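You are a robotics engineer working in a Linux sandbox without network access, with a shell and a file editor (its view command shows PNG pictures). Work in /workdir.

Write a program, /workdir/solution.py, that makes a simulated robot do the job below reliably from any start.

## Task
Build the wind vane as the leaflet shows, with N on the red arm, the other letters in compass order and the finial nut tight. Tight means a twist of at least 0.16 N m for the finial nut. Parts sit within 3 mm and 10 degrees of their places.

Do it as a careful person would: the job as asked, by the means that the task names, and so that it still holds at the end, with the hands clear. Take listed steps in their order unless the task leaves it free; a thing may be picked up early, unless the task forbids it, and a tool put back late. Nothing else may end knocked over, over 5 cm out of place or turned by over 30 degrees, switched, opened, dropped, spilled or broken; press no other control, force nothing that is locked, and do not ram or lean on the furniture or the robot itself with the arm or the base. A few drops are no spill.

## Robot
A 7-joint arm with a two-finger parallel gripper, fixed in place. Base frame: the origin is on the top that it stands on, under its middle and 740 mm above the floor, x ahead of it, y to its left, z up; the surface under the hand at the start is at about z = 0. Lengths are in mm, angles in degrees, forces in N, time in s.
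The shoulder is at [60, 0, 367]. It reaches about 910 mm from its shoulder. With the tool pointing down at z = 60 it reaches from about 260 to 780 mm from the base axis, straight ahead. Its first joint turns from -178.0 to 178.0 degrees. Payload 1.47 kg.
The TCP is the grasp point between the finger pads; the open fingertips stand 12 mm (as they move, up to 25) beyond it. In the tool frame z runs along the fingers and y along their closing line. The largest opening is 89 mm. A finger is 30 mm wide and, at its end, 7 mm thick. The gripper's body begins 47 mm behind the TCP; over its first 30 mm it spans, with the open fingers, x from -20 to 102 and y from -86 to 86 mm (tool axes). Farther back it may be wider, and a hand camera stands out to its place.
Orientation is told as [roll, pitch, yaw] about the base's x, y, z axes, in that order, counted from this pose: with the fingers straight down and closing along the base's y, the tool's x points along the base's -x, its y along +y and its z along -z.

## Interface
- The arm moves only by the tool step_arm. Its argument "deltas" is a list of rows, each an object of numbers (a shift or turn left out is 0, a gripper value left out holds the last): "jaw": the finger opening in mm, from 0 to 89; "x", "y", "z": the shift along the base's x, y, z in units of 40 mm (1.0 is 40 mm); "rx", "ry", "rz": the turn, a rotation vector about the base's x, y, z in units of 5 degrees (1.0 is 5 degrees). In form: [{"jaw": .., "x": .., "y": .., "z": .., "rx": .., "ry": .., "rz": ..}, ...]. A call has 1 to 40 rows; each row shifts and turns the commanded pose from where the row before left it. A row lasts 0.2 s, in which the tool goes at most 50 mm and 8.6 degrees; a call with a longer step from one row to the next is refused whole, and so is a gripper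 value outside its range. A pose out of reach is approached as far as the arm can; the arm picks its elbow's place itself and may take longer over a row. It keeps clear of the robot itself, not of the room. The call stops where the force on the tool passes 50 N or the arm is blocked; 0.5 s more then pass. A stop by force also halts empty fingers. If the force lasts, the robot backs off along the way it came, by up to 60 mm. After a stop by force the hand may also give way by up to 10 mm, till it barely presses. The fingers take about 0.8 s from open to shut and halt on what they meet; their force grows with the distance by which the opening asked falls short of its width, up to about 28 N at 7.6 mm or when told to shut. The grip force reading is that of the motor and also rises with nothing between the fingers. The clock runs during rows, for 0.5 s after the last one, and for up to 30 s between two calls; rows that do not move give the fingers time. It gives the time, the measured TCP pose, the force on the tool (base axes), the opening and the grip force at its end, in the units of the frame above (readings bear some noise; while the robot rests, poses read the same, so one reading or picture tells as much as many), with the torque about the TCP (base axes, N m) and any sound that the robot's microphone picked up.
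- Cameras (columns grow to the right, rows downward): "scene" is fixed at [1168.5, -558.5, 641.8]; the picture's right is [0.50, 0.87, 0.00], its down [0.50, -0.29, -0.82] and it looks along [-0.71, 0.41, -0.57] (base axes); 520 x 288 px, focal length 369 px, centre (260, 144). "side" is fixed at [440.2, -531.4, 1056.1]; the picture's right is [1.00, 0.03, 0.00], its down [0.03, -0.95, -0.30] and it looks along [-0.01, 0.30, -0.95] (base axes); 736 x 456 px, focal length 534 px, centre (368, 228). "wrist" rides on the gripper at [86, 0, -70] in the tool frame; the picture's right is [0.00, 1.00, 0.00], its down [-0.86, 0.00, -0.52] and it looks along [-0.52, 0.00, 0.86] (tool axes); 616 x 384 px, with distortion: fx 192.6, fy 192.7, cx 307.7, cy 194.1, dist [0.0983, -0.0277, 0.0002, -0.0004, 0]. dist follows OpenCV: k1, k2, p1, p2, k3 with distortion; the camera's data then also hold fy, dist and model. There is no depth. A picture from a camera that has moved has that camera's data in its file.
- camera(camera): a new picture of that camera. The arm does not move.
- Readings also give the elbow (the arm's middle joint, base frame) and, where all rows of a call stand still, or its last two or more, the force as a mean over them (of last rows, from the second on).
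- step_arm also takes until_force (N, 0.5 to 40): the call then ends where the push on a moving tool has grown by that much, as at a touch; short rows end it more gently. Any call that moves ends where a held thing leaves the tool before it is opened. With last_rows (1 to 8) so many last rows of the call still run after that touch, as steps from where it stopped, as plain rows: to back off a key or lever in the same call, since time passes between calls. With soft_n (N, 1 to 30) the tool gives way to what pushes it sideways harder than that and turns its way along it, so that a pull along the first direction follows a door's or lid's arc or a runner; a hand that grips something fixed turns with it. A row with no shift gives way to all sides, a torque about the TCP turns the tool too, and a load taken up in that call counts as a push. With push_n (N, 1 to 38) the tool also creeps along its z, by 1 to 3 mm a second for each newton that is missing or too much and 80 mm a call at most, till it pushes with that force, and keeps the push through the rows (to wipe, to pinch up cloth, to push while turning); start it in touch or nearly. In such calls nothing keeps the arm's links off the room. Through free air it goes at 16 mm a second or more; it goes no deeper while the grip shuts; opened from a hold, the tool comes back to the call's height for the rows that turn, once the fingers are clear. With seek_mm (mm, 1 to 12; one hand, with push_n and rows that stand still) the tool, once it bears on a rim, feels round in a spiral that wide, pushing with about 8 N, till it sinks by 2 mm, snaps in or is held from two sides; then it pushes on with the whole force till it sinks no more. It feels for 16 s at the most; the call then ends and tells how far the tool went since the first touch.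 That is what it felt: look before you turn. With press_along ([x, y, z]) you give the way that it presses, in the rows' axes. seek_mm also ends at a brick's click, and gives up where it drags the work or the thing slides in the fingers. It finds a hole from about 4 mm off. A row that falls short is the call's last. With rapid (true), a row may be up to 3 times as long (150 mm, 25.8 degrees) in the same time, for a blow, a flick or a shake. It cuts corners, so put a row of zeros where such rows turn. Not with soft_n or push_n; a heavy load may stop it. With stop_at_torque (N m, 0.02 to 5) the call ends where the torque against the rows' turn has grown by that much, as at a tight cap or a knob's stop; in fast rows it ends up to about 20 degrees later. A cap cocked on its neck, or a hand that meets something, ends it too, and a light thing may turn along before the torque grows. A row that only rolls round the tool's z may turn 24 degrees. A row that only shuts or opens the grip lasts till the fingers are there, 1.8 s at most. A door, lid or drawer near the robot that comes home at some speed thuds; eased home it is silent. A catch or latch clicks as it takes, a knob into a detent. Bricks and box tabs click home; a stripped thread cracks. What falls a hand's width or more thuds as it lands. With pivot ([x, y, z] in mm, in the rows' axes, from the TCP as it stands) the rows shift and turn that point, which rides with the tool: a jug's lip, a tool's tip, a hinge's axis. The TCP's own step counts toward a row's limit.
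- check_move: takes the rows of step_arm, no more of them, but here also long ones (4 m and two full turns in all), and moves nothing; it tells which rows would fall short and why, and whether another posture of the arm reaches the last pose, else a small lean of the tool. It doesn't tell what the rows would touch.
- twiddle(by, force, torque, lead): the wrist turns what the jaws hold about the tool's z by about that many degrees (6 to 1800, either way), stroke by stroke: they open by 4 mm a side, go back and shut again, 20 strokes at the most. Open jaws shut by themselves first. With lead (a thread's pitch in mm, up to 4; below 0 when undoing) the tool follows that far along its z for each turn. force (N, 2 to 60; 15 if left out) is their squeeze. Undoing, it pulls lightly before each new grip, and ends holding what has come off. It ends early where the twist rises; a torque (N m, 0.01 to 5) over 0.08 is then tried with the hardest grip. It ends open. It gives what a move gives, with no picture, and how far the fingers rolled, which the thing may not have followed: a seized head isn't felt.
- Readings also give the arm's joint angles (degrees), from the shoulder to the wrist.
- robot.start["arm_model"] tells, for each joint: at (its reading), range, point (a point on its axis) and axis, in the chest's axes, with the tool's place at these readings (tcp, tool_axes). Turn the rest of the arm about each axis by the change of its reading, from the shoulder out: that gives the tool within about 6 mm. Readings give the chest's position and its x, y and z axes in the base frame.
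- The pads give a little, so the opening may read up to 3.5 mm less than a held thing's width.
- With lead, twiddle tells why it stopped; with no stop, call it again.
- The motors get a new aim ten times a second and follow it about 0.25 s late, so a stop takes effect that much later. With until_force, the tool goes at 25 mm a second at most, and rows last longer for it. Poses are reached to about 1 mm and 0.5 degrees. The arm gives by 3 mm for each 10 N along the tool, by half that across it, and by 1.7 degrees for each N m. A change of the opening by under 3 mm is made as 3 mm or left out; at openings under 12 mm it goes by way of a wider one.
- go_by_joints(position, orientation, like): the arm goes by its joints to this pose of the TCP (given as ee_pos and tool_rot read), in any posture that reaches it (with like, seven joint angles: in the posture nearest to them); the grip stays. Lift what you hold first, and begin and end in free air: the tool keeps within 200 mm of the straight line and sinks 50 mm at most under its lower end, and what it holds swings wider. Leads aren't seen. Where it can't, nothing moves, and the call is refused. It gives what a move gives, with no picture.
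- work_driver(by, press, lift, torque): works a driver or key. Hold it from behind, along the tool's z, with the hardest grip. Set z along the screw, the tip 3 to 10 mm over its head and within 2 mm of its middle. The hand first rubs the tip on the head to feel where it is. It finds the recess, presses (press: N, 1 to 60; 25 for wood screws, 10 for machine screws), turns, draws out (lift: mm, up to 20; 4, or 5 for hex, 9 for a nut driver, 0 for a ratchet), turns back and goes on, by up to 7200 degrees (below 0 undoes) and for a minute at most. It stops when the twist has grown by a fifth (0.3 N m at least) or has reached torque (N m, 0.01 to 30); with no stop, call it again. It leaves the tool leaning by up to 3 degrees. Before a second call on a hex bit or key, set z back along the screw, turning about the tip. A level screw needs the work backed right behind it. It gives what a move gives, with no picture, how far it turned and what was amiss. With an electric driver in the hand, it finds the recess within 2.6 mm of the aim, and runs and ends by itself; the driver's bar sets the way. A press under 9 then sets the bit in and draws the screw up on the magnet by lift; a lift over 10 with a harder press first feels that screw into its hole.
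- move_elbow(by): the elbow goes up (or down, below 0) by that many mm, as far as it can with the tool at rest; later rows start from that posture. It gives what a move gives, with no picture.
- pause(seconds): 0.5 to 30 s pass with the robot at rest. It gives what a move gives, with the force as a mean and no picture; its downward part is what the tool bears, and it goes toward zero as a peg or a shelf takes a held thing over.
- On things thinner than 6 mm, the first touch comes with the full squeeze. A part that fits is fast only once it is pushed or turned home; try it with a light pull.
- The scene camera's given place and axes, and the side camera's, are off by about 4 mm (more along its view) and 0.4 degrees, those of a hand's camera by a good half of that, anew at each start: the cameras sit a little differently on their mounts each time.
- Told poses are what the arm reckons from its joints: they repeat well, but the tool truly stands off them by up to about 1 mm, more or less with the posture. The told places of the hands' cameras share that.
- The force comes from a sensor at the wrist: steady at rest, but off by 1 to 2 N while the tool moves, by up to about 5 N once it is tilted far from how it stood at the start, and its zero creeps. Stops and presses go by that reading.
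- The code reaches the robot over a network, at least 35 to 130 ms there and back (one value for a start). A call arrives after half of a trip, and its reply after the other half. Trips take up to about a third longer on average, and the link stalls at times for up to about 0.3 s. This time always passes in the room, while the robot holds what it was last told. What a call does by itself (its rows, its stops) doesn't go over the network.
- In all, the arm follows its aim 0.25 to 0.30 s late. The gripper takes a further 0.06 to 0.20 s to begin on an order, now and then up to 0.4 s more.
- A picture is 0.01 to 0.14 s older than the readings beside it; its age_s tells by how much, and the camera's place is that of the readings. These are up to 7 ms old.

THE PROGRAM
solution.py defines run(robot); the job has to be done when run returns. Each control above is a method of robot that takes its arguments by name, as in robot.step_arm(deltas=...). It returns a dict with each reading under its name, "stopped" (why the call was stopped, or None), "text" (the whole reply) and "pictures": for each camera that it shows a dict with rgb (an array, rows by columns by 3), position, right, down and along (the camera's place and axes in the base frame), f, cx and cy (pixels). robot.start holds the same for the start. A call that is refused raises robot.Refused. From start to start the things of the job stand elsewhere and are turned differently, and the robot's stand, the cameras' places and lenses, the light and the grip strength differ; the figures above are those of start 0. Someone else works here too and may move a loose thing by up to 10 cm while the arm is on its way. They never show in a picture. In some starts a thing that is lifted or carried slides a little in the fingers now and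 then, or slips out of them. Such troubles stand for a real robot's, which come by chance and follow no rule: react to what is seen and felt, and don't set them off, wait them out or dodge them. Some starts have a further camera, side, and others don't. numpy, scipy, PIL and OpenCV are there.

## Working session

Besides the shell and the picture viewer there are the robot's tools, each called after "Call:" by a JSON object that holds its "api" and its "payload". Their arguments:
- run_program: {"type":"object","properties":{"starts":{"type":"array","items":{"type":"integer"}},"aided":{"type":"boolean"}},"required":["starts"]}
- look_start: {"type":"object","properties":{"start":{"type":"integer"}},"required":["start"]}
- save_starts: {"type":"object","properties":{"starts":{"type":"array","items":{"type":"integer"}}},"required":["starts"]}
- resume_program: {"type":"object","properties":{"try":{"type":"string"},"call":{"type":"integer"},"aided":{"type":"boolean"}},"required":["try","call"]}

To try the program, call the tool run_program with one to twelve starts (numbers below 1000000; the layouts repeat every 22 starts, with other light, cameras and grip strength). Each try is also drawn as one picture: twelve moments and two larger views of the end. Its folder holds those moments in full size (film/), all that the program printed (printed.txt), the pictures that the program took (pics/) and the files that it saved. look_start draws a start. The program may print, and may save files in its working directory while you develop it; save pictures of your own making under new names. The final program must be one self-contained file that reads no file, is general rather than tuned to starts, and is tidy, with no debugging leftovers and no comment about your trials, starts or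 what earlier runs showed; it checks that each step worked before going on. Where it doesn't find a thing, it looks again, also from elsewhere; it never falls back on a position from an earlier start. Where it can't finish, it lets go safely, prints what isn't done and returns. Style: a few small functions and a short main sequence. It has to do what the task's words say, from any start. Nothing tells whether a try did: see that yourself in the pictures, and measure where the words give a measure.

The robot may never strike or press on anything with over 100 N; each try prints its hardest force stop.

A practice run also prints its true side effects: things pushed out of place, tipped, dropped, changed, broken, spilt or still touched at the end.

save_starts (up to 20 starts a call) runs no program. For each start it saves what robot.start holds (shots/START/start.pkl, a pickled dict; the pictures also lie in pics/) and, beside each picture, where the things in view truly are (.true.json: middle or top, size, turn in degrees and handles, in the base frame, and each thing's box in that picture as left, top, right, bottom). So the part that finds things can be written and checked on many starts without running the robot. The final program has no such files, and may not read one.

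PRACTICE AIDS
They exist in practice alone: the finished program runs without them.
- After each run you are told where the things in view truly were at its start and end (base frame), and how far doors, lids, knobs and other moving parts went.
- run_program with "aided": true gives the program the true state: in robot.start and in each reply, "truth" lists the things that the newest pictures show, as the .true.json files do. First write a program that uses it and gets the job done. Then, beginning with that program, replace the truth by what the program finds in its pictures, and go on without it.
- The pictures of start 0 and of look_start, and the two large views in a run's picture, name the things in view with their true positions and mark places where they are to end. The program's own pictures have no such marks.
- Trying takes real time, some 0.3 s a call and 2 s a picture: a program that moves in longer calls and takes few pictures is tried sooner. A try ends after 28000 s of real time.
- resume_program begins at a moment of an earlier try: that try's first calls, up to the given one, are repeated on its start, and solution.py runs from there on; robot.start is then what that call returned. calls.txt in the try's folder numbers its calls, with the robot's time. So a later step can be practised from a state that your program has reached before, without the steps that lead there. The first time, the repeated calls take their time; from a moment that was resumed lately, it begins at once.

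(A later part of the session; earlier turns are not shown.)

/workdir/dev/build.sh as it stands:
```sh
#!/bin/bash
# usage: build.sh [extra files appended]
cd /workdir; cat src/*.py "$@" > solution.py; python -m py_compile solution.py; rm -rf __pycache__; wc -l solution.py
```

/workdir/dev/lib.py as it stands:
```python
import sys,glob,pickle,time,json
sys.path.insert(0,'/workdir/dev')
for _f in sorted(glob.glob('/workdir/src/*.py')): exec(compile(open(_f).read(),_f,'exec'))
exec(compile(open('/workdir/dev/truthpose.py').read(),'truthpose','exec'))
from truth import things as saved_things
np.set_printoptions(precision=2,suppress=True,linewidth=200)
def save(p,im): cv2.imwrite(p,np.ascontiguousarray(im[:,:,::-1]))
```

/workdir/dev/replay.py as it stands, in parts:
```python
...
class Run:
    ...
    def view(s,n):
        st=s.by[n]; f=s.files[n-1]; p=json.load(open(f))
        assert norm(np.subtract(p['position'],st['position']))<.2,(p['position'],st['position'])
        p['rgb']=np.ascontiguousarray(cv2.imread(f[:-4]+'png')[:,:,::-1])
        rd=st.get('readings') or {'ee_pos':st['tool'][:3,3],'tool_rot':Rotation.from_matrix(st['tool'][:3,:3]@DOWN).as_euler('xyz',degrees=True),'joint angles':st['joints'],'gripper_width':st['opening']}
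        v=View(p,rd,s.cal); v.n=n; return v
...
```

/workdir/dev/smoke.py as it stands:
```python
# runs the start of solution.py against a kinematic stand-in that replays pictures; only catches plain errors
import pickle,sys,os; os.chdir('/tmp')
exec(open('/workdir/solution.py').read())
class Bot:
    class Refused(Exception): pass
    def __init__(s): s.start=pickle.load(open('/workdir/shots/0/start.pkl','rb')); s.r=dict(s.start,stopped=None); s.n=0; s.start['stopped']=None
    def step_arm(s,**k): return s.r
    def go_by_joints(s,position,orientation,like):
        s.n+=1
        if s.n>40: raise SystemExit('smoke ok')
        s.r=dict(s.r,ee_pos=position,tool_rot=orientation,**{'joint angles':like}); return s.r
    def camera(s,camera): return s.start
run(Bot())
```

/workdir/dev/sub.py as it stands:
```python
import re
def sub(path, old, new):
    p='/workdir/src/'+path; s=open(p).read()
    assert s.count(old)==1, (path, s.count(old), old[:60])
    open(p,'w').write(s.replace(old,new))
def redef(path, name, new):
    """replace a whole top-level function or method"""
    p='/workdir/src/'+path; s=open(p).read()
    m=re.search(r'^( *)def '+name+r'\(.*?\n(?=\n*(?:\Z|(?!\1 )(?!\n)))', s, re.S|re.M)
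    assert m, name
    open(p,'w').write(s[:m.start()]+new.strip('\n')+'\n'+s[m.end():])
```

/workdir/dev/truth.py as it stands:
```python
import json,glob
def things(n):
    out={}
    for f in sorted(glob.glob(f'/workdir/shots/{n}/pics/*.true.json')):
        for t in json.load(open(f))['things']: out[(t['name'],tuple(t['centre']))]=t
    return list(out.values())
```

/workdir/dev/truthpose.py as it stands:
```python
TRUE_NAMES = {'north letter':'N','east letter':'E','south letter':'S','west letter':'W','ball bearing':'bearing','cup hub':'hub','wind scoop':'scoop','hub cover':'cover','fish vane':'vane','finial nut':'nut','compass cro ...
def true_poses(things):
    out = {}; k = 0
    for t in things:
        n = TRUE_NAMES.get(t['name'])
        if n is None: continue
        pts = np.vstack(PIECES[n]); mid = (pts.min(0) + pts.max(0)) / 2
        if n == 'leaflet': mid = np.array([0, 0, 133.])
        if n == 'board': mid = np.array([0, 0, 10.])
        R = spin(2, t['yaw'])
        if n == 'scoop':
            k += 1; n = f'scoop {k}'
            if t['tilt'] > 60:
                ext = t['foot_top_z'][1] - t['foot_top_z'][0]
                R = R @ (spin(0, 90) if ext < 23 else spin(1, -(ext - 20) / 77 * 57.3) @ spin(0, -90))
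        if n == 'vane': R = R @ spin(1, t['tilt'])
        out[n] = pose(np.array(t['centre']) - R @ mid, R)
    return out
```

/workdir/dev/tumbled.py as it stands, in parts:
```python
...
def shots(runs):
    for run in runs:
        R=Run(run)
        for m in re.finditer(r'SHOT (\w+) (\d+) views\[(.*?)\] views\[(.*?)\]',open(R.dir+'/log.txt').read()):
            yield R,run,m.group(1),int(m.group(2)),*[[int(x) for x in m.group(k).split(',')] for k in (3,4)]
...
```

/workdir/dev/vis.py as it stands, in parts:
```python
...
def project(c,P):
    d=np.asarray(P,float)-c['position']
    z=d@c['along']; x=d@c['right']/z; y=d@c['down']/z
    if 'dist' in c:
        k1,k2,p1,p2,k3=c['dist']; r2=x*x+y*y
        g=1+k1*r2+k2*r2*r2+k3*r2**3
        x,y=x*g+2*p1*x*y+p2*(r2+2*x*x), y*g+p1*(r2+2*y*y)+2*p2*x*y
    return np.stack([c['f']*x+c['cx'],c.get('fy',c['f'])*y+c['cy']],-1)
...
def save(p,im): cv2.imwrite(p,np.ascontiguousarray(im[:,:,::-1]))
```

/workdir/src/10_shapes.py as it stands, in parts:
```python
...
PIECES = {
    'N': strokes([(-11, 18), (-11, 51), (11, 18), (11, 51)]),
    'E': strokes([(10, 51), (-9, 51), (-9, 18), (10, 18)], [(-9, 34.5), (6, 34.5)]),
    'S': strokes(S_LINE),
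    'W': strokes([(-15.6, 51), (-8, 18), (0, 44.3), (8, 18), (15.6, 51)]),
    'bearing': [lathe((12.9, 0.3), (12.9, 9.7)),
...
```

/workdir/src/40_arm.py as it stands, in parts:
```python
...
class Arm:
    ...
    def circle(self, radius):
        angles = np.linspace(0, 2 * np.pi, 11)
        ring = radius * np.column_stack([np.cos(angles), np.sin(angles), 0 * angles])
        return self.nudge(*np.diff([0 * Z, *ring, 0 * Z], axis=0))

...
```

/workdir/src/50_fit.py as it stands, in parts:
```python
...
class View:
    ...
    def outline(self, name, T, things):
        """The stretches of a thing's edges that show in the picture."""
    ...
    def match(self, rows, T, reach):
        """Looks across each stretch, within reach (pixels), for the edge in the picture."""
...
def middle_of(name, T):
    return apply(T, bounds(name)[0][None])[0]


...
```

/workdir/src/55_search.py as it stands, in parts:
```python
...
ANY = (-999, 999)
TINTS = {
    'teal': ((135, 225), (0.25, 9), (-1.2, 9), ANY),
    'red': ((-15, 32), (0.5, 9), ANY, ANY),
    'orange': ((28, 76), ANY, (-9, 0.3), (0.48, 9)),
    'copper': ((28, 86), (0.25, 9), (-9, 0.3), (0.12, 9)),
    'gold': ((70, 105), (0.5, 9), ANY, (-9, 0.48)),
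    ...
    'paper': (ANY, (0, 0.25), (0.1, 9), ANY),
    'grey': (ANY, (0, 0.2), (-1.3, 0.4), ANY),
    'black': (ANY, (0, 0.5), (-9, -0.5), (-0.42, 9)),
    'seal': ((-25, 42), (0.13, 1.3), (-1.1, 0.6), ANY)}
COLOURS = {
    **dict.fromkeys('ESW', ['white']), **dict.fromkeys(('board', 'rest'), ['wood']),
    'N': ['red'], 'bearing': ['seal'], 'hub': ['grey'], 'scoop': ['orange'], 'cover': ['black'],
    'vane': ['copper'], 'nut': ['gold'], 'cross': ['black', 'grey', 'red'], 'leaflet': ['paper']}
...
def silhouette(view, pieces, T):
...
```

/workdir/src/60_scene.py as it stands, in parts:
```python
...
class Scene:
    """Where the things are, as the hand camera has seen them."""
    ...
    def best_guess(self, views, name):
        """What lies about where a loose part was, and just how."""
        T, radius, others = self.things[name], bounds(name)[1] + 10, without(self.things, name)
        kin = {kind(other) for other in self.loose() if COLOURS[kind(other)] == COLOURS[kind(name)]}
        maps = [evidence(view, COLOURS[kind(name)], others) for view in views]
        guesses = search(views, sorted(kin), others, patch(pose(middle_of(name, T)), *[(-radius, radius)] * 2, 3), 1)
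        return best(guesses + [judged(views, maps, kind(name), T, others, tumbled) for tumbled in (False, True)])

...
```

```bash
cd /workdir && cat src/10_shapes.py && cat > /tmp/v.py <<'EOF'
import sys; sys.argv=sys.argv[:1]
__name__='x'
exec(open('/workdir/dev/tumbled.py').read())
rows=[]
for R,run,name,tilt,near,mid in shots(['038_start73','038_start72','038_start67']):
    if name!='hub' or near[0] not in (56,55): continue
    st=R.by[near[0]]; sc=Scene.__new__(Scene); sc.things=dict(st['things']); sc.seated=[]
    views=[R.view(n) for n in near]
    g=sc.best_guess(views,name)
    a=[];b=[]
    for v in views:
        c=v.project(middle_of(name,g.pose)[None])[0].astype(int); x0,y0=c-75
        im=np.uint8(255*(v.rgb/255)**.75)[y0:y0+150,x0:x0+150]; im=cv2.resize(im,None,fx=1.6,fy=1.6,interpolation=cv2.INTER_CUBIC)
        im2=im.copy()
        rws=v.outline(name,g.pose,{}); m=v.match(rws,g.pose,1.1)
        for p,w in zip(v.project(m.points),m.weight): cv2.circle(im2,tuple(((p-(x0,y0)+.5)*1.6*16).astype(int).tolist()),14,(255,0,255) if w<.3 else (0,255,0),-1,cv2.LINE_AA,4)
        a+= [im,im2]
    rows.append(np.hstack(a))
save('/tmp/a.png',np.vstack(rows))
EOF
OMP_NUM_THREADS=1 python /tmp/v.py
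```

```text
# ---------------------------------------------------------------- models of the things

def box(x, y, z):
    return np.array(list(product(x, y, z)), float)


def lathe(*rings, sides=32):
    """A round solid about z from (radius, height) rings."""
    angles = np.arange(sides) * 2 * np.pi / sides
    return np.array([(r * np.cos(a), r * np.sin(a), z) for r, z in rings for a in angles])


def plate(outline, thickness):
    """A flat piece with its outline in x and z."""
    return np.array([(x, y * thickness / 2, z) for x, z in outline for y in (-1, 1)])


def strokes(*lines):
    """The pen strokes of a letter, with its foot."""
    nib = lathe((3, 0), sides=10)[:, :2]
    return [box((-15, 15), (-9, 9), (0, 16))] + [
        plate(np.vstack([nib + a, nib + b]), 5) for line in lines for a, b in zip(line, line[1:])]


def skin(piece, spacing):
    """Points all over the surface of a convex piece."""
    points = []
    for corners in piece[ConvexHull(piece, qhull_options='QJ').simplices]:
        sides = norm(np.roll(corners, 1, 0) - np.roll(corners, 2, 0), axis=1)
        a, b, c = corners[np.argsort(sides)]
        u, v = np.meshgrid(*[np.linspace(0, 1, int(1.5 * s / spacing) + 2) for s in (sides.max(), sides.min())])
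        points.append(a + u.reshape(-1, 1) * (b - a + v.reshape(-1, 1) * (c - b)))
    return thinned(np.vstack(points), spacing)


def thinned(points, spacing):
    return points[np.unique(np.round(points / spacing) @ [1, 1e3, 1e6], return_index=True)[1]]


PEG_RADIUS, TAB_RADIUS, ARM_TOP, MAST_FOOT, MAST_TOP = 18, 105, 14, 50, 146
PEG_ANGLES = (30, 150, 270)
TABS = {'N': (0, 1), 'E': (1, 0), 'W': (-1, 0), 'S': (0, -1)}
S_LINE = [(9.8 * np.cos(a), 7.8 + 7.9 * np.sin(a)) for a in np.radians(np.linspace(25, 245, 7))]
S_LINE = np.vstack([S_LINE, np.negative(S_LINE)[::-1]]) + (0, 34.5)
PEG = np.vstack([box((-3, 3), (-3, 3), (8, 17.5)), box((-2.1, 2.1), (-2.1, 2.1), [19.5])])
CUP = lathe((17.9, -1.5), *[(17.9 * np.cos(a), 17.9 * np.sin(a)) for a in np.radians([0, 15, 30, 45, 60, 75, 88])], sides=24)
CUP_MIDDLE = np.array([51.7, -5.8, 18.9])
SHEET = np.vstack([box((-210, 210), (-97, -96), [1]), box((-210, 210), (54, 55), [265])])
PIECES = {
    'N': strokes([(-11, 18), (-11, 51), (11, 18), (11, 51)]),
    'E': strokes([(10, 51), (-9, 51), (-9, 18), (10, 18)], [(-9, 34.5), (6, 34.5)]),
    'S': strokes(S_LINE),
    'W': strokes([(-15.6, 51), (-8, 18), (0, 44.3), (8, 18), (15.6, 51)]),
    'bearing': [lathe((12.9, 0.3), (12.9, 9.7)),
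                *[lathe((r, -0.3 * i), (r, 10 + 0.3 * i)) for i, r in enumerate((9.8, 6.7, 4.3))]],
    'hub': [lathe((27.1, 0), (27.1, 8)), lathe((7.5, 8), (7.5, 22)), lathe((4.3, -0.3), (4.3, 22.3)),
            *[(PEG + PEG_RADIUS * X) @ spin(2, a).T for a in PEG_ANGLES]],
    'scoop': [box((-7.8, 7.8), (-7.6, 7.6), (0, 14)), box((-3.3, 3.3), (-3.3, 3.3), (-0.3, 14.3)),
              box((7, 38), (-2.7, 1.8), (5.1, 12.7)), CUP @ spin(0, -90).T + CUP_MIDDLE],
    'cover': [lathe((27.2, 0), (27.2, 4.5), (11, 8)), lathe((9.6, 8), (9.6, 30)), lathe((4.5, 29), (4.5, 30.3))],
    'vane': [lathe((9.7, 0), (9.7, 22)), box((-42, 67), (-1.9, 1.9), (9.3, 14.3)),
             lathe((10.2, 67), (0.5, 103), sides=16) @ spin(1, 90).T + 11 * Z,
             plate([(-34, 12.6), (-46, 4.4), (-63, 1.4), (-87, 5.8), (-105, 12.3), (-105, 19.7),
                    (-90.5, 27), (-60.5, 32), (-44.5, 25)], 2.6),
             plate([(-90.5, 27), (-85.3, 36), (-66, 41), (-60.5, 32)], 2.6),
             plate([(-105, 12.3), (-121, 3.8), (-116, 18.5), (-105, 19.7)], 2.6),
             plate([(-105, 12.3), (-116, 18.5), (-121.5, 34), (-105, 19.7)], 2.6)],
    'nut': [lathe((14.1, 4), (14.1, 14)), lathe((8.5, 0), (8.5, 4)), lathe((11.3, 14), (0.5, 28.6))],
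    'cross': [box((-123, 123), (-15.5, 15.5), (0, 13.5)), box((-15.5, 15.5), (-123, 123), (0, 13.5)),
              lathe((43.4, 0), (43.4, 16)), lathe((15.2, 16), (11, MAST_FOOT)),
              lathe((4, MAST_FOOT), (4, MAST_TOP), sides=12),
              *[box((-6.4, 6.4), (-2.4, 2.4), (13, 25.4)) + np.multiply((*way, 0), TAB_RADIUS)
                for way in TABS.values()]],
    'board': [box((-55, 55), (-90, 90), (0, 12)),
              *[piece + y * Y for y in (-60, 0, 60)
                for piece in (box((-38, -32), (-3, 3), (12, 20)), box((-14, -6), (-12, 12), (12, 17)))]],
    'rest': [box((-100, 100), (-20, 20), (0, 12)), lathe((3.5, 12), (3.5, 24), sides=8) + 10 * X],
    'leaflet': [SHEET],
    'easel': [SHEET, box((-210, 210), (-97, 100), (0, 3)),
              np.vstack([box((-170, 170), (-95, 100), [0]), box((-170, 170), (55, 62), [265])])],
    'stand': [box((-148, 143), (-138, 223), (62, 108)), lathe((115, 0), (115, 70)),
              lathe((75, 100), (75, 420)) + (60, 0, 0), lathe((50, 100), (50, 900)) + (-110, 175, 0)],
    'walls': [box((-680, 680), (480, 485), (0, 170)), box((-700, -695), (-500, 500), (0, 900))],
}


def kind(name):
    return name.split()[0]


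def without(things, *names):
    return {name: T for name, T in things.items() if name not in names}


@cache
def surface(name):
    size = np.ptp(np.vstack(PIECES[kind(name)]), axis=0)
    return np.vstack([skin(piece, np.clip(np.median(size) / 45, 2, 12)) for piece in PIECES[kind(name)]])
```

View /tmp/a.png

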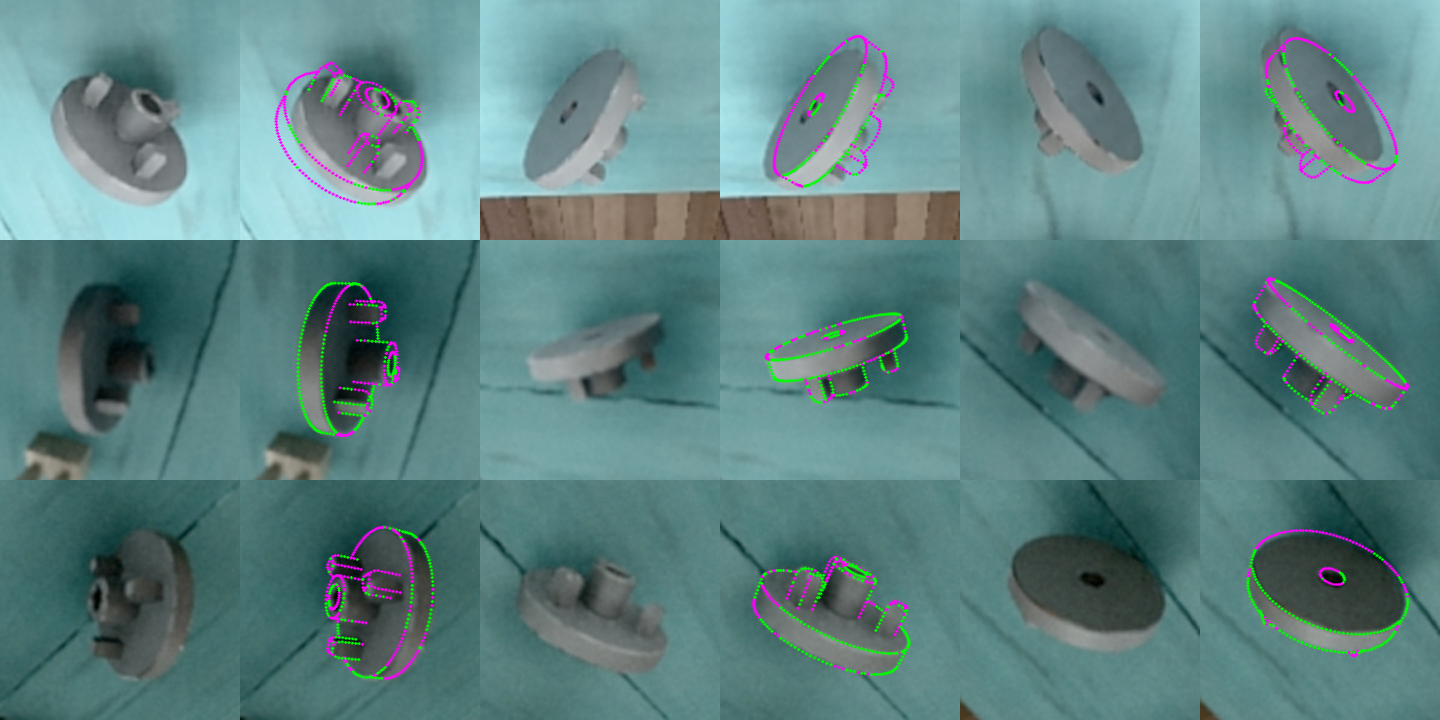

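```bash
cd /workdir && cat > /tmp/v.py <<'EOF'
import sys; sys.argv=sys.argv[:1]
__name__='x'
exec(open('/workdir/dev/tumbled.py').read())
def tints(v):
    logs = np.log(np.float32(v.rgb) + 8)
    some = logs[::4, ::4][v.valid[::4, ::4] > 0]
    teal = (some[:, 1:] - some[:, :1]).min(1) > 0.1
    red, green, blue = cv2.split(logs - np.median(some[teal] if teal.any() else some, 0))
    redness = red - green - 0.42
    strength, hue = cv2.cartToPolar(redness, green - blue - 0.05, angleInDegrees=True)
    return np.dstack([(hue + 90) % 360 - 90, strength, green, redness])
np.set_printoptions(precision=2)
for R,run,name,tilt,near,mid in shots(['038_start73','038_start72','038_start67','038_start76']):
    if name not in('hub','cover'): continue
    st=R.by[near[0]]; sc=Scene.__new__(Scene); sc.things=dict(st['things']); sc.seated=[]
    views=[R.view(n) for n in near]
    g=sc.best_guess(views,name)
    ins=[];out=[]
    for v in views:
        s=np.uint8(silhouette(v,PIECES[name],g.pose)); t=tints(v)
        ins.append(t[cv2.erode(s,np.ones((15,15)))>0]); out.append(t[(cv2.dilate(s,np.ones((41,41)))>0)&(cv2.dilate(s,np.ones((5,5)))==0)])
    ins,out=np.vstack(ins),np.vstack(out)
    print(run[9:],near[0],name,'in: str',np.percentile(ins[:,1],[10,50,75,90]),'light',np.percentile(ins[:,2],[10,50,90]),'| out: str',np.percentile(out[:,1],[3,10,50]),'light',np.percentile(out[:,2],[3,10,50]))
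EOF
OMP_NUM_THREADS=1 python /tmp/v.py
```

```text
73 23 cover in: str [0.05 0.08 0.29 0.37] light [-1.68 -1.13 -0.99] | out: str [0.4  0.42 0.47] light [-0.64 -0.32 -0.06]
73 34 cover in: str [0.02 0.06 0.09 0.13] light [-1.32 -0.86 -0.56] | out: str [0.38 0.4  0.46] light [-0.57 -0.45 -0.06]
73 45 cover in: str [0.06 0.14 0.17 0.63] light [-1.94 -1.46 -1.15] | out: str [0.25 0.41 0.47] light [-0.86 -0.58 -0.12]
73 56 hub in: str [0.1  0.15 0.28 0.31] light [-0.63 -0.38  0.02] | out: str [0.18 0.39 0.45] light [-0.6  -0.35 -0.06]
72 22 cover in: str [0.12 0.19 0.23 0.33] light [-1.98 -1.16 -0.85] | out: str [0.39 0.41 0.46] light [-0.69 -0.37 -0.07]
72 33 cover in: str [0.03 0.06 0.1  0.14] light [-1.27 -0.97 -0.44] | out: str [0.37 0.39 0.46] light [-0.57 -0.39 -0.08]
72 44 cover in: str [0.07 0.18 0.29 0.47] light [-2.16 -1.81 -1.02] | out: str [0.38 0.41 0.47] light [-0.54 -0.38 -0.09]
72 55 hub in: str [0.05 0.09 0.21 0.38] light [-1.37 -0.29  0.12] | out: str [0.34 0.37 0.48] light [-0.64 -0.43 -0.11]
72 70 hub in: str [0.04 0.13 0.25 0.5 ] light [-1.47 -0.35  0.02] | out: str [0.36 0.38 0.43] light [-0.48 -0.31  0.02]
67 22 cover in: str [0.11 0.22 0.31 0.41] light [-1.86 -1.53 -1.26] | out: str [0.39 0.41 0.48] light [-0.66 -0.42 -0.08]
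67 33 cover in: str [0.06 0.11 0.48 0.58] light [-1.67 -1.   -0.41] | out: str [0.38 0.4  0.47] light [-0.61 -0.47 -0.07]
67 44 cover in: str [0.17 0.28 0.4  0.56] light [-1.8  -1.52 -1.25] | out: str [0.38 0.4  0.49] light [-0.81 -0.51 -0.12]
67 55 hub in: str [0.04 0.09 0.14 0.19] light [-1.01 -0.64 -0.07] | out: str [0.37 0.39 0.45] light [-0.62 -0.44 -0.07]
67 66 hub in: str [0.03 0.04 0.05 0.06] light [-0.1  -0.02  0.08] | out: str [0.37 0.39 0.48] light [-0.55 -0.38 -0.09]
67 77 hub in: str [0.03 0.12 0.15 0.2 ] light [-1.21 -0.45 -0.14] | out: str [0.38 0.4  0.48] light [-0.52 -0.41 -0.09]
76 22 cover in: str [0.16 0.43 0.55 0.64] light [-2.12 -1.75 -1.32] | out: str [0.37 0.4  0.46] light [-0.71 -0.42 -0.06]
76 33 cover in: str [0.14 0.35 0.49 0.58] light [-1.47 -1.23 -0.51] | out: str [0.34 0.38 0.48] light [-0.88 -0.72 -0.15]
76 44 cover in: str [0.09 0.14 0.18 0.33] light [-1.72 -0.91 -0.63] | out: str [0.33 0.36 0.46] light [-0.87 -0.47 -0.06]
76 62 hub in: str [0.04 0.08 0.16 0.26] light [-1.35 -0.45  0.02] | out: str [0.36 0.39 0.49] light [-0.93 -0.7  -0.14]
```

```bash
cd /workdir && ls runs/023*/ | head -20; du -sh runs; cat dev/disc.py; cat dev/data.py | head -40; grep -n "coloured\|COLOURS\[" src/*.py | cut -c1-170
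```

```text
runs/023_start22/:
calls.txt
film.png
log.txt
pics.pkl
printed.txt
solution.py

runs/023_start24/:
calls.txt
film.png
log.txt
pics.pkl
printed.txt
solution.py

runs/023_start26/:
calls.txt
film.png
log.txt
891M	runs
exec(open('/workdir/dev/replay.py').read())
for name in sys.argv[1:]:
    R=Run(name); first=[x for x in R.states if not x['n']][0]; N=max(x['n'] for x in R.states if x['n'] and x['clock']<=first['clock'])
    tr={}; scoops=[]
    for n in sorted(R.by)[:N]:
        t=R.truth(n); tr.update(t); scoops+=[middle_of(k,T) for k,T in t.items() if kind(k)=='scoop']
    views=[R.view(n) for n in range(1,N+1)]; th={k:T for k,T in R.by[N]['things'].items() if k!='easel'}; cross=th['cross']=first['things']['cross']
    S=Scene.__new__(Scene); S.things=dict(th); S.seated=[]; S.last_seen={}
    S.find_leaflet(views[:N-12]); S.put('easel',fit(views,'leaflet',S.things['easel'],{},UPRIGHT,8)[0])
    seen=[]; _s=search
    def search(views,names,*a):
        r=_s(views,names,*a); seen.extend(r); return r
    t=time.time(); found=discover(views,list(MOVABLE),S.things,patch(cross,*BENCH)); search=_s
    def err(k,T): return min(norm(middle_of(k,T)-m) for m in scoops) if kind(k)=='scoop' else norm(middle_of(k,T)-middle_of(k,tr[k])) if k in tr else -1
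    sc=lambda T:[g.score for g in seen if g.pose is T][0]
    print(name,'%.0fs'%(time.time()-t),*['%s %.2f%s'%(k[:3],sc(found[k]),'' if 0<=err(k,found[k])<6 else ' ERR%.0f'%err(k,found[k])) if k in found else k+' MISSING' for k in MOVABLE],
          '| false',*['%s %.2f'%(g.name,g.score) for g in sorted([g for g in seen if min(norm(middle_of(g.name,g.pose)-middle_of(k,T)) for k,T in found.items())>60],key=lambda g:-g.score)[:2]],flush=True)
exec(open('/workdir/dev/lib.py').read())
def load(run,tags=None):
    D=pickle.load(open(f'/workdir/runs/{run}/pics.pkl','rb'))
    D['pics']=[p for p in D['pics'] if tags is None or p['tag'].split()[0] in (*tags,'cross','survey','low')]
    for p in D['pics']: p['view']=View(p['pic'],p['tool'],p['opening'])
    return D
def draw(view,items,things={},size=(300,300),focus=None,gamma=.7,pad=1.15,dots=True):
    name,T=focus or items[0]
    uv=view.project(apply(T,np.vstack(PIECES[kind(name)]))); lo,hi=uv.min(0),uv.max(0)
    z=min(np.array(size)/((hi-lo)*pad+6)); o=(lo+hi)/2-np.array(size)/2/z
    im=cv2.warpAffine(np.uint8(255*(view.rgb.clip(0,255)/255)**gamma),np.array([[z,0,-o[0]*z],[0,z,-o[1]*z]]),size,flags=cv2.INTER_CUBIC)
    for name,T in items if dots else []:
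        for p in (view.project(apply(T,view.outline(name,T,things)[:,0]))-o)*z:
            cv2.circle(im,tuple((p*16).astype(int).tolist()),14,(255,0,255),-1,cv2.LINE_AA,4)
    return im
def sheet(ims,n,path='/tmp/a.png'):
    ims=list(ims)
    while len(ims)%n: ims.append(0*ims[0])
    save(path,np.vstack([np.hstack(ims[i:i+n]) for i in range(0,len(ims),n)]))
RUNS=['023_start%d'%n for n in (22,24,33,38,39,41,32)]
def prepared(run,tags=None):
    D=load(run,tags); th=true_poses(D['seen'])
    V=[p['view'] for p in D['pics'] if p['tag'] in('cross','survey','low')]
    err,T=calibrate(V,'cross',th['cross'],th)
    for p in D['pics']:
        if p['tag'] not in('cross','survey','low'): p['view'].camera=p['view'].camera@err
    D.update(th=th,err=err,cross=T); return D
def of(D,*tags): return [p['view'] for p in D['pics'] if p['tag'] in tags]
src/50_fit.py:99:        teal = cv2.morphologyEx(self.coloured(['teal']) * self.valid, cv2.MORPH_OPEN, np.ones((5, 5)))
src/50_fit.py:104:    def coloured(self, colours):
src/55_search.py:51:    sought = grown(view.coloured(colours)) & ~view.coloured(['teal'])
src/55_search.py:59:            telling &= ~(silhouette(view, PIECES[kind(name)], T) & grown(view.coloured(COLOURS[kind(name)])) & sought)
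src/55_search.py:147:    maps = [evidence(view, COLOURS[kind(names[0])], things) for view in views]
src/60_scene.py:87:        maps = [evidence(view, COLOURS['leaflet'], {}) for view in views]
src/60_scene.py:119:            mask = view.coloured(['teal', 'wood']) & ~grown(view.coloured(COLOURS[kind(name)]))
src/60_scene.py:142:        maps = [evidence(view, COLOURS[kind(name)], self.things) for view in views]
src/60_scene.py:164:        kin = {kind(other) for other in self.loose() if COLOURS[kind(other)] == COLOURS[kind(name)]}
src/60_scene.py:165:        maps = [evidence(view, COLOURS[kind(name)], others) for view in views]
src/60_scene.py:211:        maps = [evidence(view, COLOURS[kind(riders[0])], others) for view in views if riders]
src/70_steps.py:52:    maps = [evidence(view, COLOURS[kind(name)], scene.things)]
```

```bash
cd /workdir && cat > /tmp/p1.py <<'EOF'
TINTS['teal']=((135, 225), (0.32, 9), (-1.2, 9), ANY)
TINTS['steel']=(ANY, (0, 0.3), (-1.6, 0.4), ANY)
TINTS['soot']=(ANY, (0, 0.7), (-9, -1.2), ANY)
COLOURS['hub']=['steel']; COLOURS['cover']=['black','soot']
EOF
(OMP_NUM_THREADS=1 timeout 550 python dev/tumbled.py 72,73 /tmp/p1.py > /tmp/t1b.txt 2>&1 & OMP_NUM_THREADS=1 timeout 550 python dev/tumbled.py 67,76 /tmp/p1.py > /tmp/t2b.txt 2>&1; wait); cat /tmp/t1b.txt /tmp/t2b.txt
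```

```text
72 22 cover true tilt 125 | cover 0.64 (col 0.45) tilt 124 low -0.6 err 1.2 cover 0.61 (col 0.37) tilt 125 low  0.2 err 1.2
72 33 cover true tilt None | cover 0.80 (col 0.56) tilt 179 low -1.0 err -1.0 cover 0.80 (col 0.50) tilt 178 low -1.4 err -1.0
72 44 cover true tilt 124 | cover 0.68 (col 0.54) tilt 123 low -0.9 err 1.4 cover 0.70 (col 0.45) tilt 122 low -1.5 err 1.9
72 55 hub true tilt 90 | hub 0.61 (col 0.60) tilt  90 low -1.5 err 1.1 hub 0.59 (col 0.62) tilt  90 low -2.1 err 1.7
72 70 hub true tilt 90 | hub 0.65 (col 0.61) tilt  90 low -1.3 err 1.2 hub 0.71 (col 0.73) tilt  91 low -1.5 err 1.1
72 81 nut true tilt 90 | nut 0.90 (col 0.86) tilt  89 low -0.2 err 1.2 nut 0.81 (col 0.85) tilt  89 low  0.1 err 1.2
72 92 E true tilt 100 | E 0.96 (col 0.91) tilt 100 low  0.2 err 1.3 E 0.92 (col 0.94) tilt  99 low  0.1 err 1.3
73 23 cover true tilt 125 | cover 0.65 (col 0.44) tilt 124 low -0.2 err 0.4 cover 0.77 (col 0.66) tilt 124 low -0.3 err 0.3
73 34 cover true tilt None | cover 0.91 (col 0.87) tilt 180 low -0.6 err -1.0 cover 0.93 (col 0.85) tilt 179 low -0.9 err -1.0
73 45 cover true tilt 125 | cover 0.78 (col 0.57) tilt 125 low -0.6 err 0.6 cover 0.70 (col 0.56) tilt 125 low -0.5 err 0.5
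73 56 hub true tilt 90 | hub 0.68 (col 0.63) tilt  90 low -1.6 err 0.6 hub 0.68 (col 0.56) tilt  90 low -1.1 err 0.6
73 98 E true tilt 100 | E 1.00 (col 0.87) tilt  99 low -0.3 err 0.8 E 0.87 (col 0.86) tilt 100 low -0.5 err 1.1
67 22 cover true tilt 125 | cover 0.79 (col 0.69) tilt 124 low -0.8 err 0.7 cover 0.75 (col 0.58) tilt 125 low -0.7 err 0.5
67 33 cover true tilt 180 | cover 0.80 (col 0.59) tilt 178 low -0.7 err 1.1 cover 0.83 (col 0.60) tilt 180 low -0.7 err 1.5
67 44 cover true tilt 125 | cover 0.79 (col 0.64) tilt 125 low -0.0 err 1.6 cover 0.81 (col 0.64) tilt 124 low -0.6 err 1.7
67 55 hub true tilt 90 | hub 0.63 (col 0.81) tilt  92 low -1.8 err 1.9 hub 0.69 (col 0.78) tilt  91 low -1.6 err 1.7
67 66 hub true tilt 180 | hub 0.85 (col 0.85) tilt 180 low -1.0 err 1.1 hub 0.85 (col 0.82) tilt 179 low -0.7 err 0.5
67 77 hub true tilt 90 | hub 0.68 (col 0.73) tilt  90 low -1.4 err 0.7 hub 0.68 (col 0.73) tilt  90 low -1.3 err 1.0
67 88 nut true tilt 90 | nut 0.85 (col 0.87) tilt  89 low -0.9 err 1.2 nut 0.79 (col 0.81) tilt  89 low -1.3 err 1.1
67 99 E true tilt 100 | E 0.95 (col 0.88) tilt 100 low -0.3 err 0.8 E 1.01 (col 0.91) tilt 100 low -0.3 err 0.7
76 22 cover true tilt 124 | cover 0.81 (col 0.80) tilt 124 low -0.6 err 1.0 cover 0.80 (col 0.76) tilt 123 low -0.6 err 0.9
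76 33 cover true tilt 180 | cover 0.87 (col 0.85) tilt 179 low -0.7 err 0.7 cover 0.89 (col 0.85) tilt 179 low -1.1 err 1.1
76 44 cover true tilt 125 | cover 0.71 (col 0.64) tilt 124 low -0.9 err 0.7 cover 0.71 (col 0.59) tilt 124 low -0.1 err 0.9
76 62 hub true tilt 90 | hub 0.73 (col 0.84) tilt  89 low -1.0 err 0.5 hub 0.71 (col 0.83) tilt  89 low -0.4 err 1.1
76 73 nut true tilt 90 | nut 0.93 (col 0.89) tilt  88 low -0.5 err 0.2 nut 0.82 (col 0.84) tilt  89 low -0.3 err 0.6
76 84 E true tilt 100 | E 1.05 (col 0.93) tilt 100 low  0.1 err 0.5 E 1.00 (col 0.96) tilt  99 low  0.4 err 1.1
```

```bash
cd /workdir && cat > /tmp/r.sh <<'EOF'
OMP_NUM_THREADS=1 python dev/disc.py "$@"
EOF
cp -r src /tmp/src_before; (bash /tmp/r.sh 038_start67 038_start72 > /tmp/d1.txt 2>&1 & bash /tmp/r.sh 038_start73 038_start76 > /tmp/d2.txt 2>&1; wait); cat /tmp/d1.txt /tmp/d2.txt
python - <<'EOF'
exec(open('/workdir/dev/sub.py').read())
sub('55_search.py',"'teal': ((135, 225), (0.25, 9),","'teal': ((135, 225), (0.32, 9),")
sub('55_search.py',"'grey': (ANY, (0, 0.2), (-1.3, 0.4), ANY),","'grey': (ANY, (0, 0.3), (-1.6, 0.4), ANY),")
sub('55_search.py',"    'seal': (","    'dark': (ANY, (0, 0.7), (-9, -1.2), ANY),\n    'seal': (")
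sub('55_search.py',"'cover': ['black'],","'cover': ['black', 'dark'],")
EOF
(bash /tmp/r.sh 038_start67 038_start72 > /tmp/d1.txt 2>&1 & bash /tmp/r.sh 038_start73 038_start76 > /tmp/d2.txt 2>&1; wait); cat /tmp/d1.txt /tmp/d2.txt
```

```text
Traceback (most recent call last):
  File "/workdir/dev/disc.py", line 3, in <module>
    R=Run(name); first=[x for x in R.states if not x['n']][0]; N=max(x['n'] for x in R.states if x['n'] and x['clock']<=first['clock'])
                       ~~~~~~~~~~~~~~~~~~~~~~~~~~~~~~~~~~~^^^
IndexError: list index out of range
Traceback (most recent call last):
  File "/workdir/dev/disc.py", line 3, in <module>
    R=Run(name); first=[x for x in R.states if not x['n']][0]; N=max(x['n'] for x in R.states if x['n'] and x['clock']<=first['clock'])
                       ~~~~~~~~~~~~~~~~~~~~~~~~~~~~~~~~~~~^^^
IndexError: list index out of range
Traceback (most recent call last):
  File "/workdir/dev/disc.py", line 3, in <module>
    R=Run(name); first=[x for x in R.states if not x['n']][0]; N=max(x['n'] for x in R.states if x['n'] and x['clock']<=first['clock'])
                       ~~~~~~~~~~~~~~~~~~~~~~~~~~~~~~~~~~~^^^
IndexError: list index out of range
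Traceback (most recent call last):
  File "/workdir/dev/disc.py", line 3, in <module>
    R=Run(name); first=[x for x in R.states if not x['n']][0]; N=max(x['n'] for x in R.states if x['n'] and x['clock']<=first['clock'])
                       ~~~~~~~~~~~~~~~~~~~~~~~~~~~~~~~~~~~^^^
IndexError: list index out of range
```

```bash
cd /workdir && python - <<'EOF'
s=open('dev/disc.py').read()
s=s.replace("first=[x for x in R.states if not x['n']][0]; N=max(x['n'] for x in R.states if x['n'] and x['clock']<=first['clock'])",
"first=[x for x in R.states if 'board' in x['things']][0]; N=max(x['n'] for x in R.states if x['n'] and 'board' not in x['things'] and x['clock']<=first['clock'])")
open('dev/disc.py','w').write(s)
EOF
cat dev/lib.py | head; (bash /tmp/r.sh 038_start67 038_start72 > /tmp/d1.txt 2>&1 & bash /tmp/r.sh 038_start73 038_start76 > /tmp/d2.txt 2>&1; wait); cat /tmp/d1.txt /tmp/d2.txt
mv src /tmp/src_after; cp -r /tmp/src_before src;  (bash /tmp/r.sh 038_start67 038_start72 > /tmp/d1.txt 2>&1 & bash /tmp/r.sh 038_start73 038_start76 > /tmp/d2.txt 2>&1; wait); echo before; cat /tmp/d1.txt /tmp/d2.txt; rm -rf src; cp -r /tmp/src_after src; grep -n "'dark'" src/55_search.py
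```

```text
import sys,glob,pickle,time,json
sys.path.insert(0,'/workdir/dev')
for _f in sorted(glob.glob('/workdir/src/*.py')): exec(compile(open(_f).read(),_f,'exec'))
exec(compile(open('/workdir/dev/truthpose.py').read(),'truthpose','exec'))
from truth import things as saved_things
np.set_printoptions(precision=2,suppress=True,linewidth=200)
def save(p,im): cv2.imwrite(p,np.ascontiguousarray(im[:,:,::-1]))
038_start67 33s boa 0.93 res 0.99 N 0.94 E 0.95 W 0.98 S 0.97 bea 1.09 hub 0.84 sco 0.91 sco 0.89 sco 0.87 cov 1.01 van 0.92 nut 0.97 | false cover 0.50 cover 0.49
038_start72 34s boa 0.96 res 1.03 N 0.78 E 0.94 W 0.93 S 0.86 bea 1.02 hub 0.83 sco 0.90 sco 0.87 sco 0.87 cov 0.95 van 0.87 nut 0.99 | false cover 0.43 cover 0.41
038_start73 30s boa 0.91 res 0.72 N 0.88 E 0.95 W 0.89 S 0.90 bea 1.05 hub 0.84 sco 0.86 sco 0.83 sco 0.79 cov 0.98 van 0.84 nut 1.02 | false vane 0.48 vane 0.42
038_start76 32s boa 0.91 res 0.82 N 0.95 E 0.98 W 0.97 S 0.92 bea 1.14 hub 0.86 sco 0.94 sco 0.91 sco 0.86 cov 0.98 van 0.87 nut 1.05 | false board 0.38 board 0.36
before
038_start67 37s boa 0.93 res 0.98 N 0.93 E 0.93 W 0.96 S 0.95 bea 1.09 hub 0.84 sco 0.91 sco 0.88 sco 0.87 cov 0.98 van 0.90 nut 0.95 | false cover 0.53 cover 0.50
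038_start72 38s boa 0.96 res 1.03 N 0.78 E 0.93 W 0.91 S 0.90 bea 1.02 hub 0.80 sco 0.90 sco 0.87 sco 0.85 cov 0.89 van 0.85 nut 0.99 | false cover 0.44 cover 0.42
038_start73 34s boa 0.90 res 0.70 N 0.87 E 0.93 W 0.87 S 0.88 bea 1.05 hub 0.81 sco 0.86 sco 0.83 sco 0.79 cov 0.95 van 0.83 nut 1.02 | false vane 0.49 vane 0.47
038_start76 36s boa 0.91 res 0.81 N 0.95 E 0.97 W 0.96 S 0.91 bea 1.14 hub 0.83 sco 0.94 sco 0.91 sco 0.86 cov 0.95 van 0.88 nut 1.05 | false board 0.37 board 0.34
20:    'dark': (ANY, (0, 0.7), (-9, -1.2), ANY),
24:    'N': ['red'], 'bearing': ['seal'], 'hub': ['grey'], 'scoop': ['orange'], 'cover': ['black', 'dark'],
```

```bash
cd /workdir && grep -n "'teal'\|'grey': \|'dark'" src/55_search.py | cut -c1-120 && dev/build.sh dev/truthpose.py dev/wrap.py && OMP_NUM_THREADS=1 python dev/smoke.py
```

```text
10:    'teal': ((135, 225), (0.32, 9), (-1.2, 9), ANY),
18:    'grey': (ANY, (0, 0.3), (-1.6, 0.4), ANY),
20:    'dark': (ANY, (0, 0.7), (-9, -1.2), ANY),
24:    'N': ['red'], 'bearing': ['seal'], 'hub': ['grey'], 'scoop': ['orange'], 'cover': ['black', 'dark'],
52:    sought = grown(view.coloured(colours)) & ~view.coloured(['teal'])
1930 solution.pysmoke ok
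```

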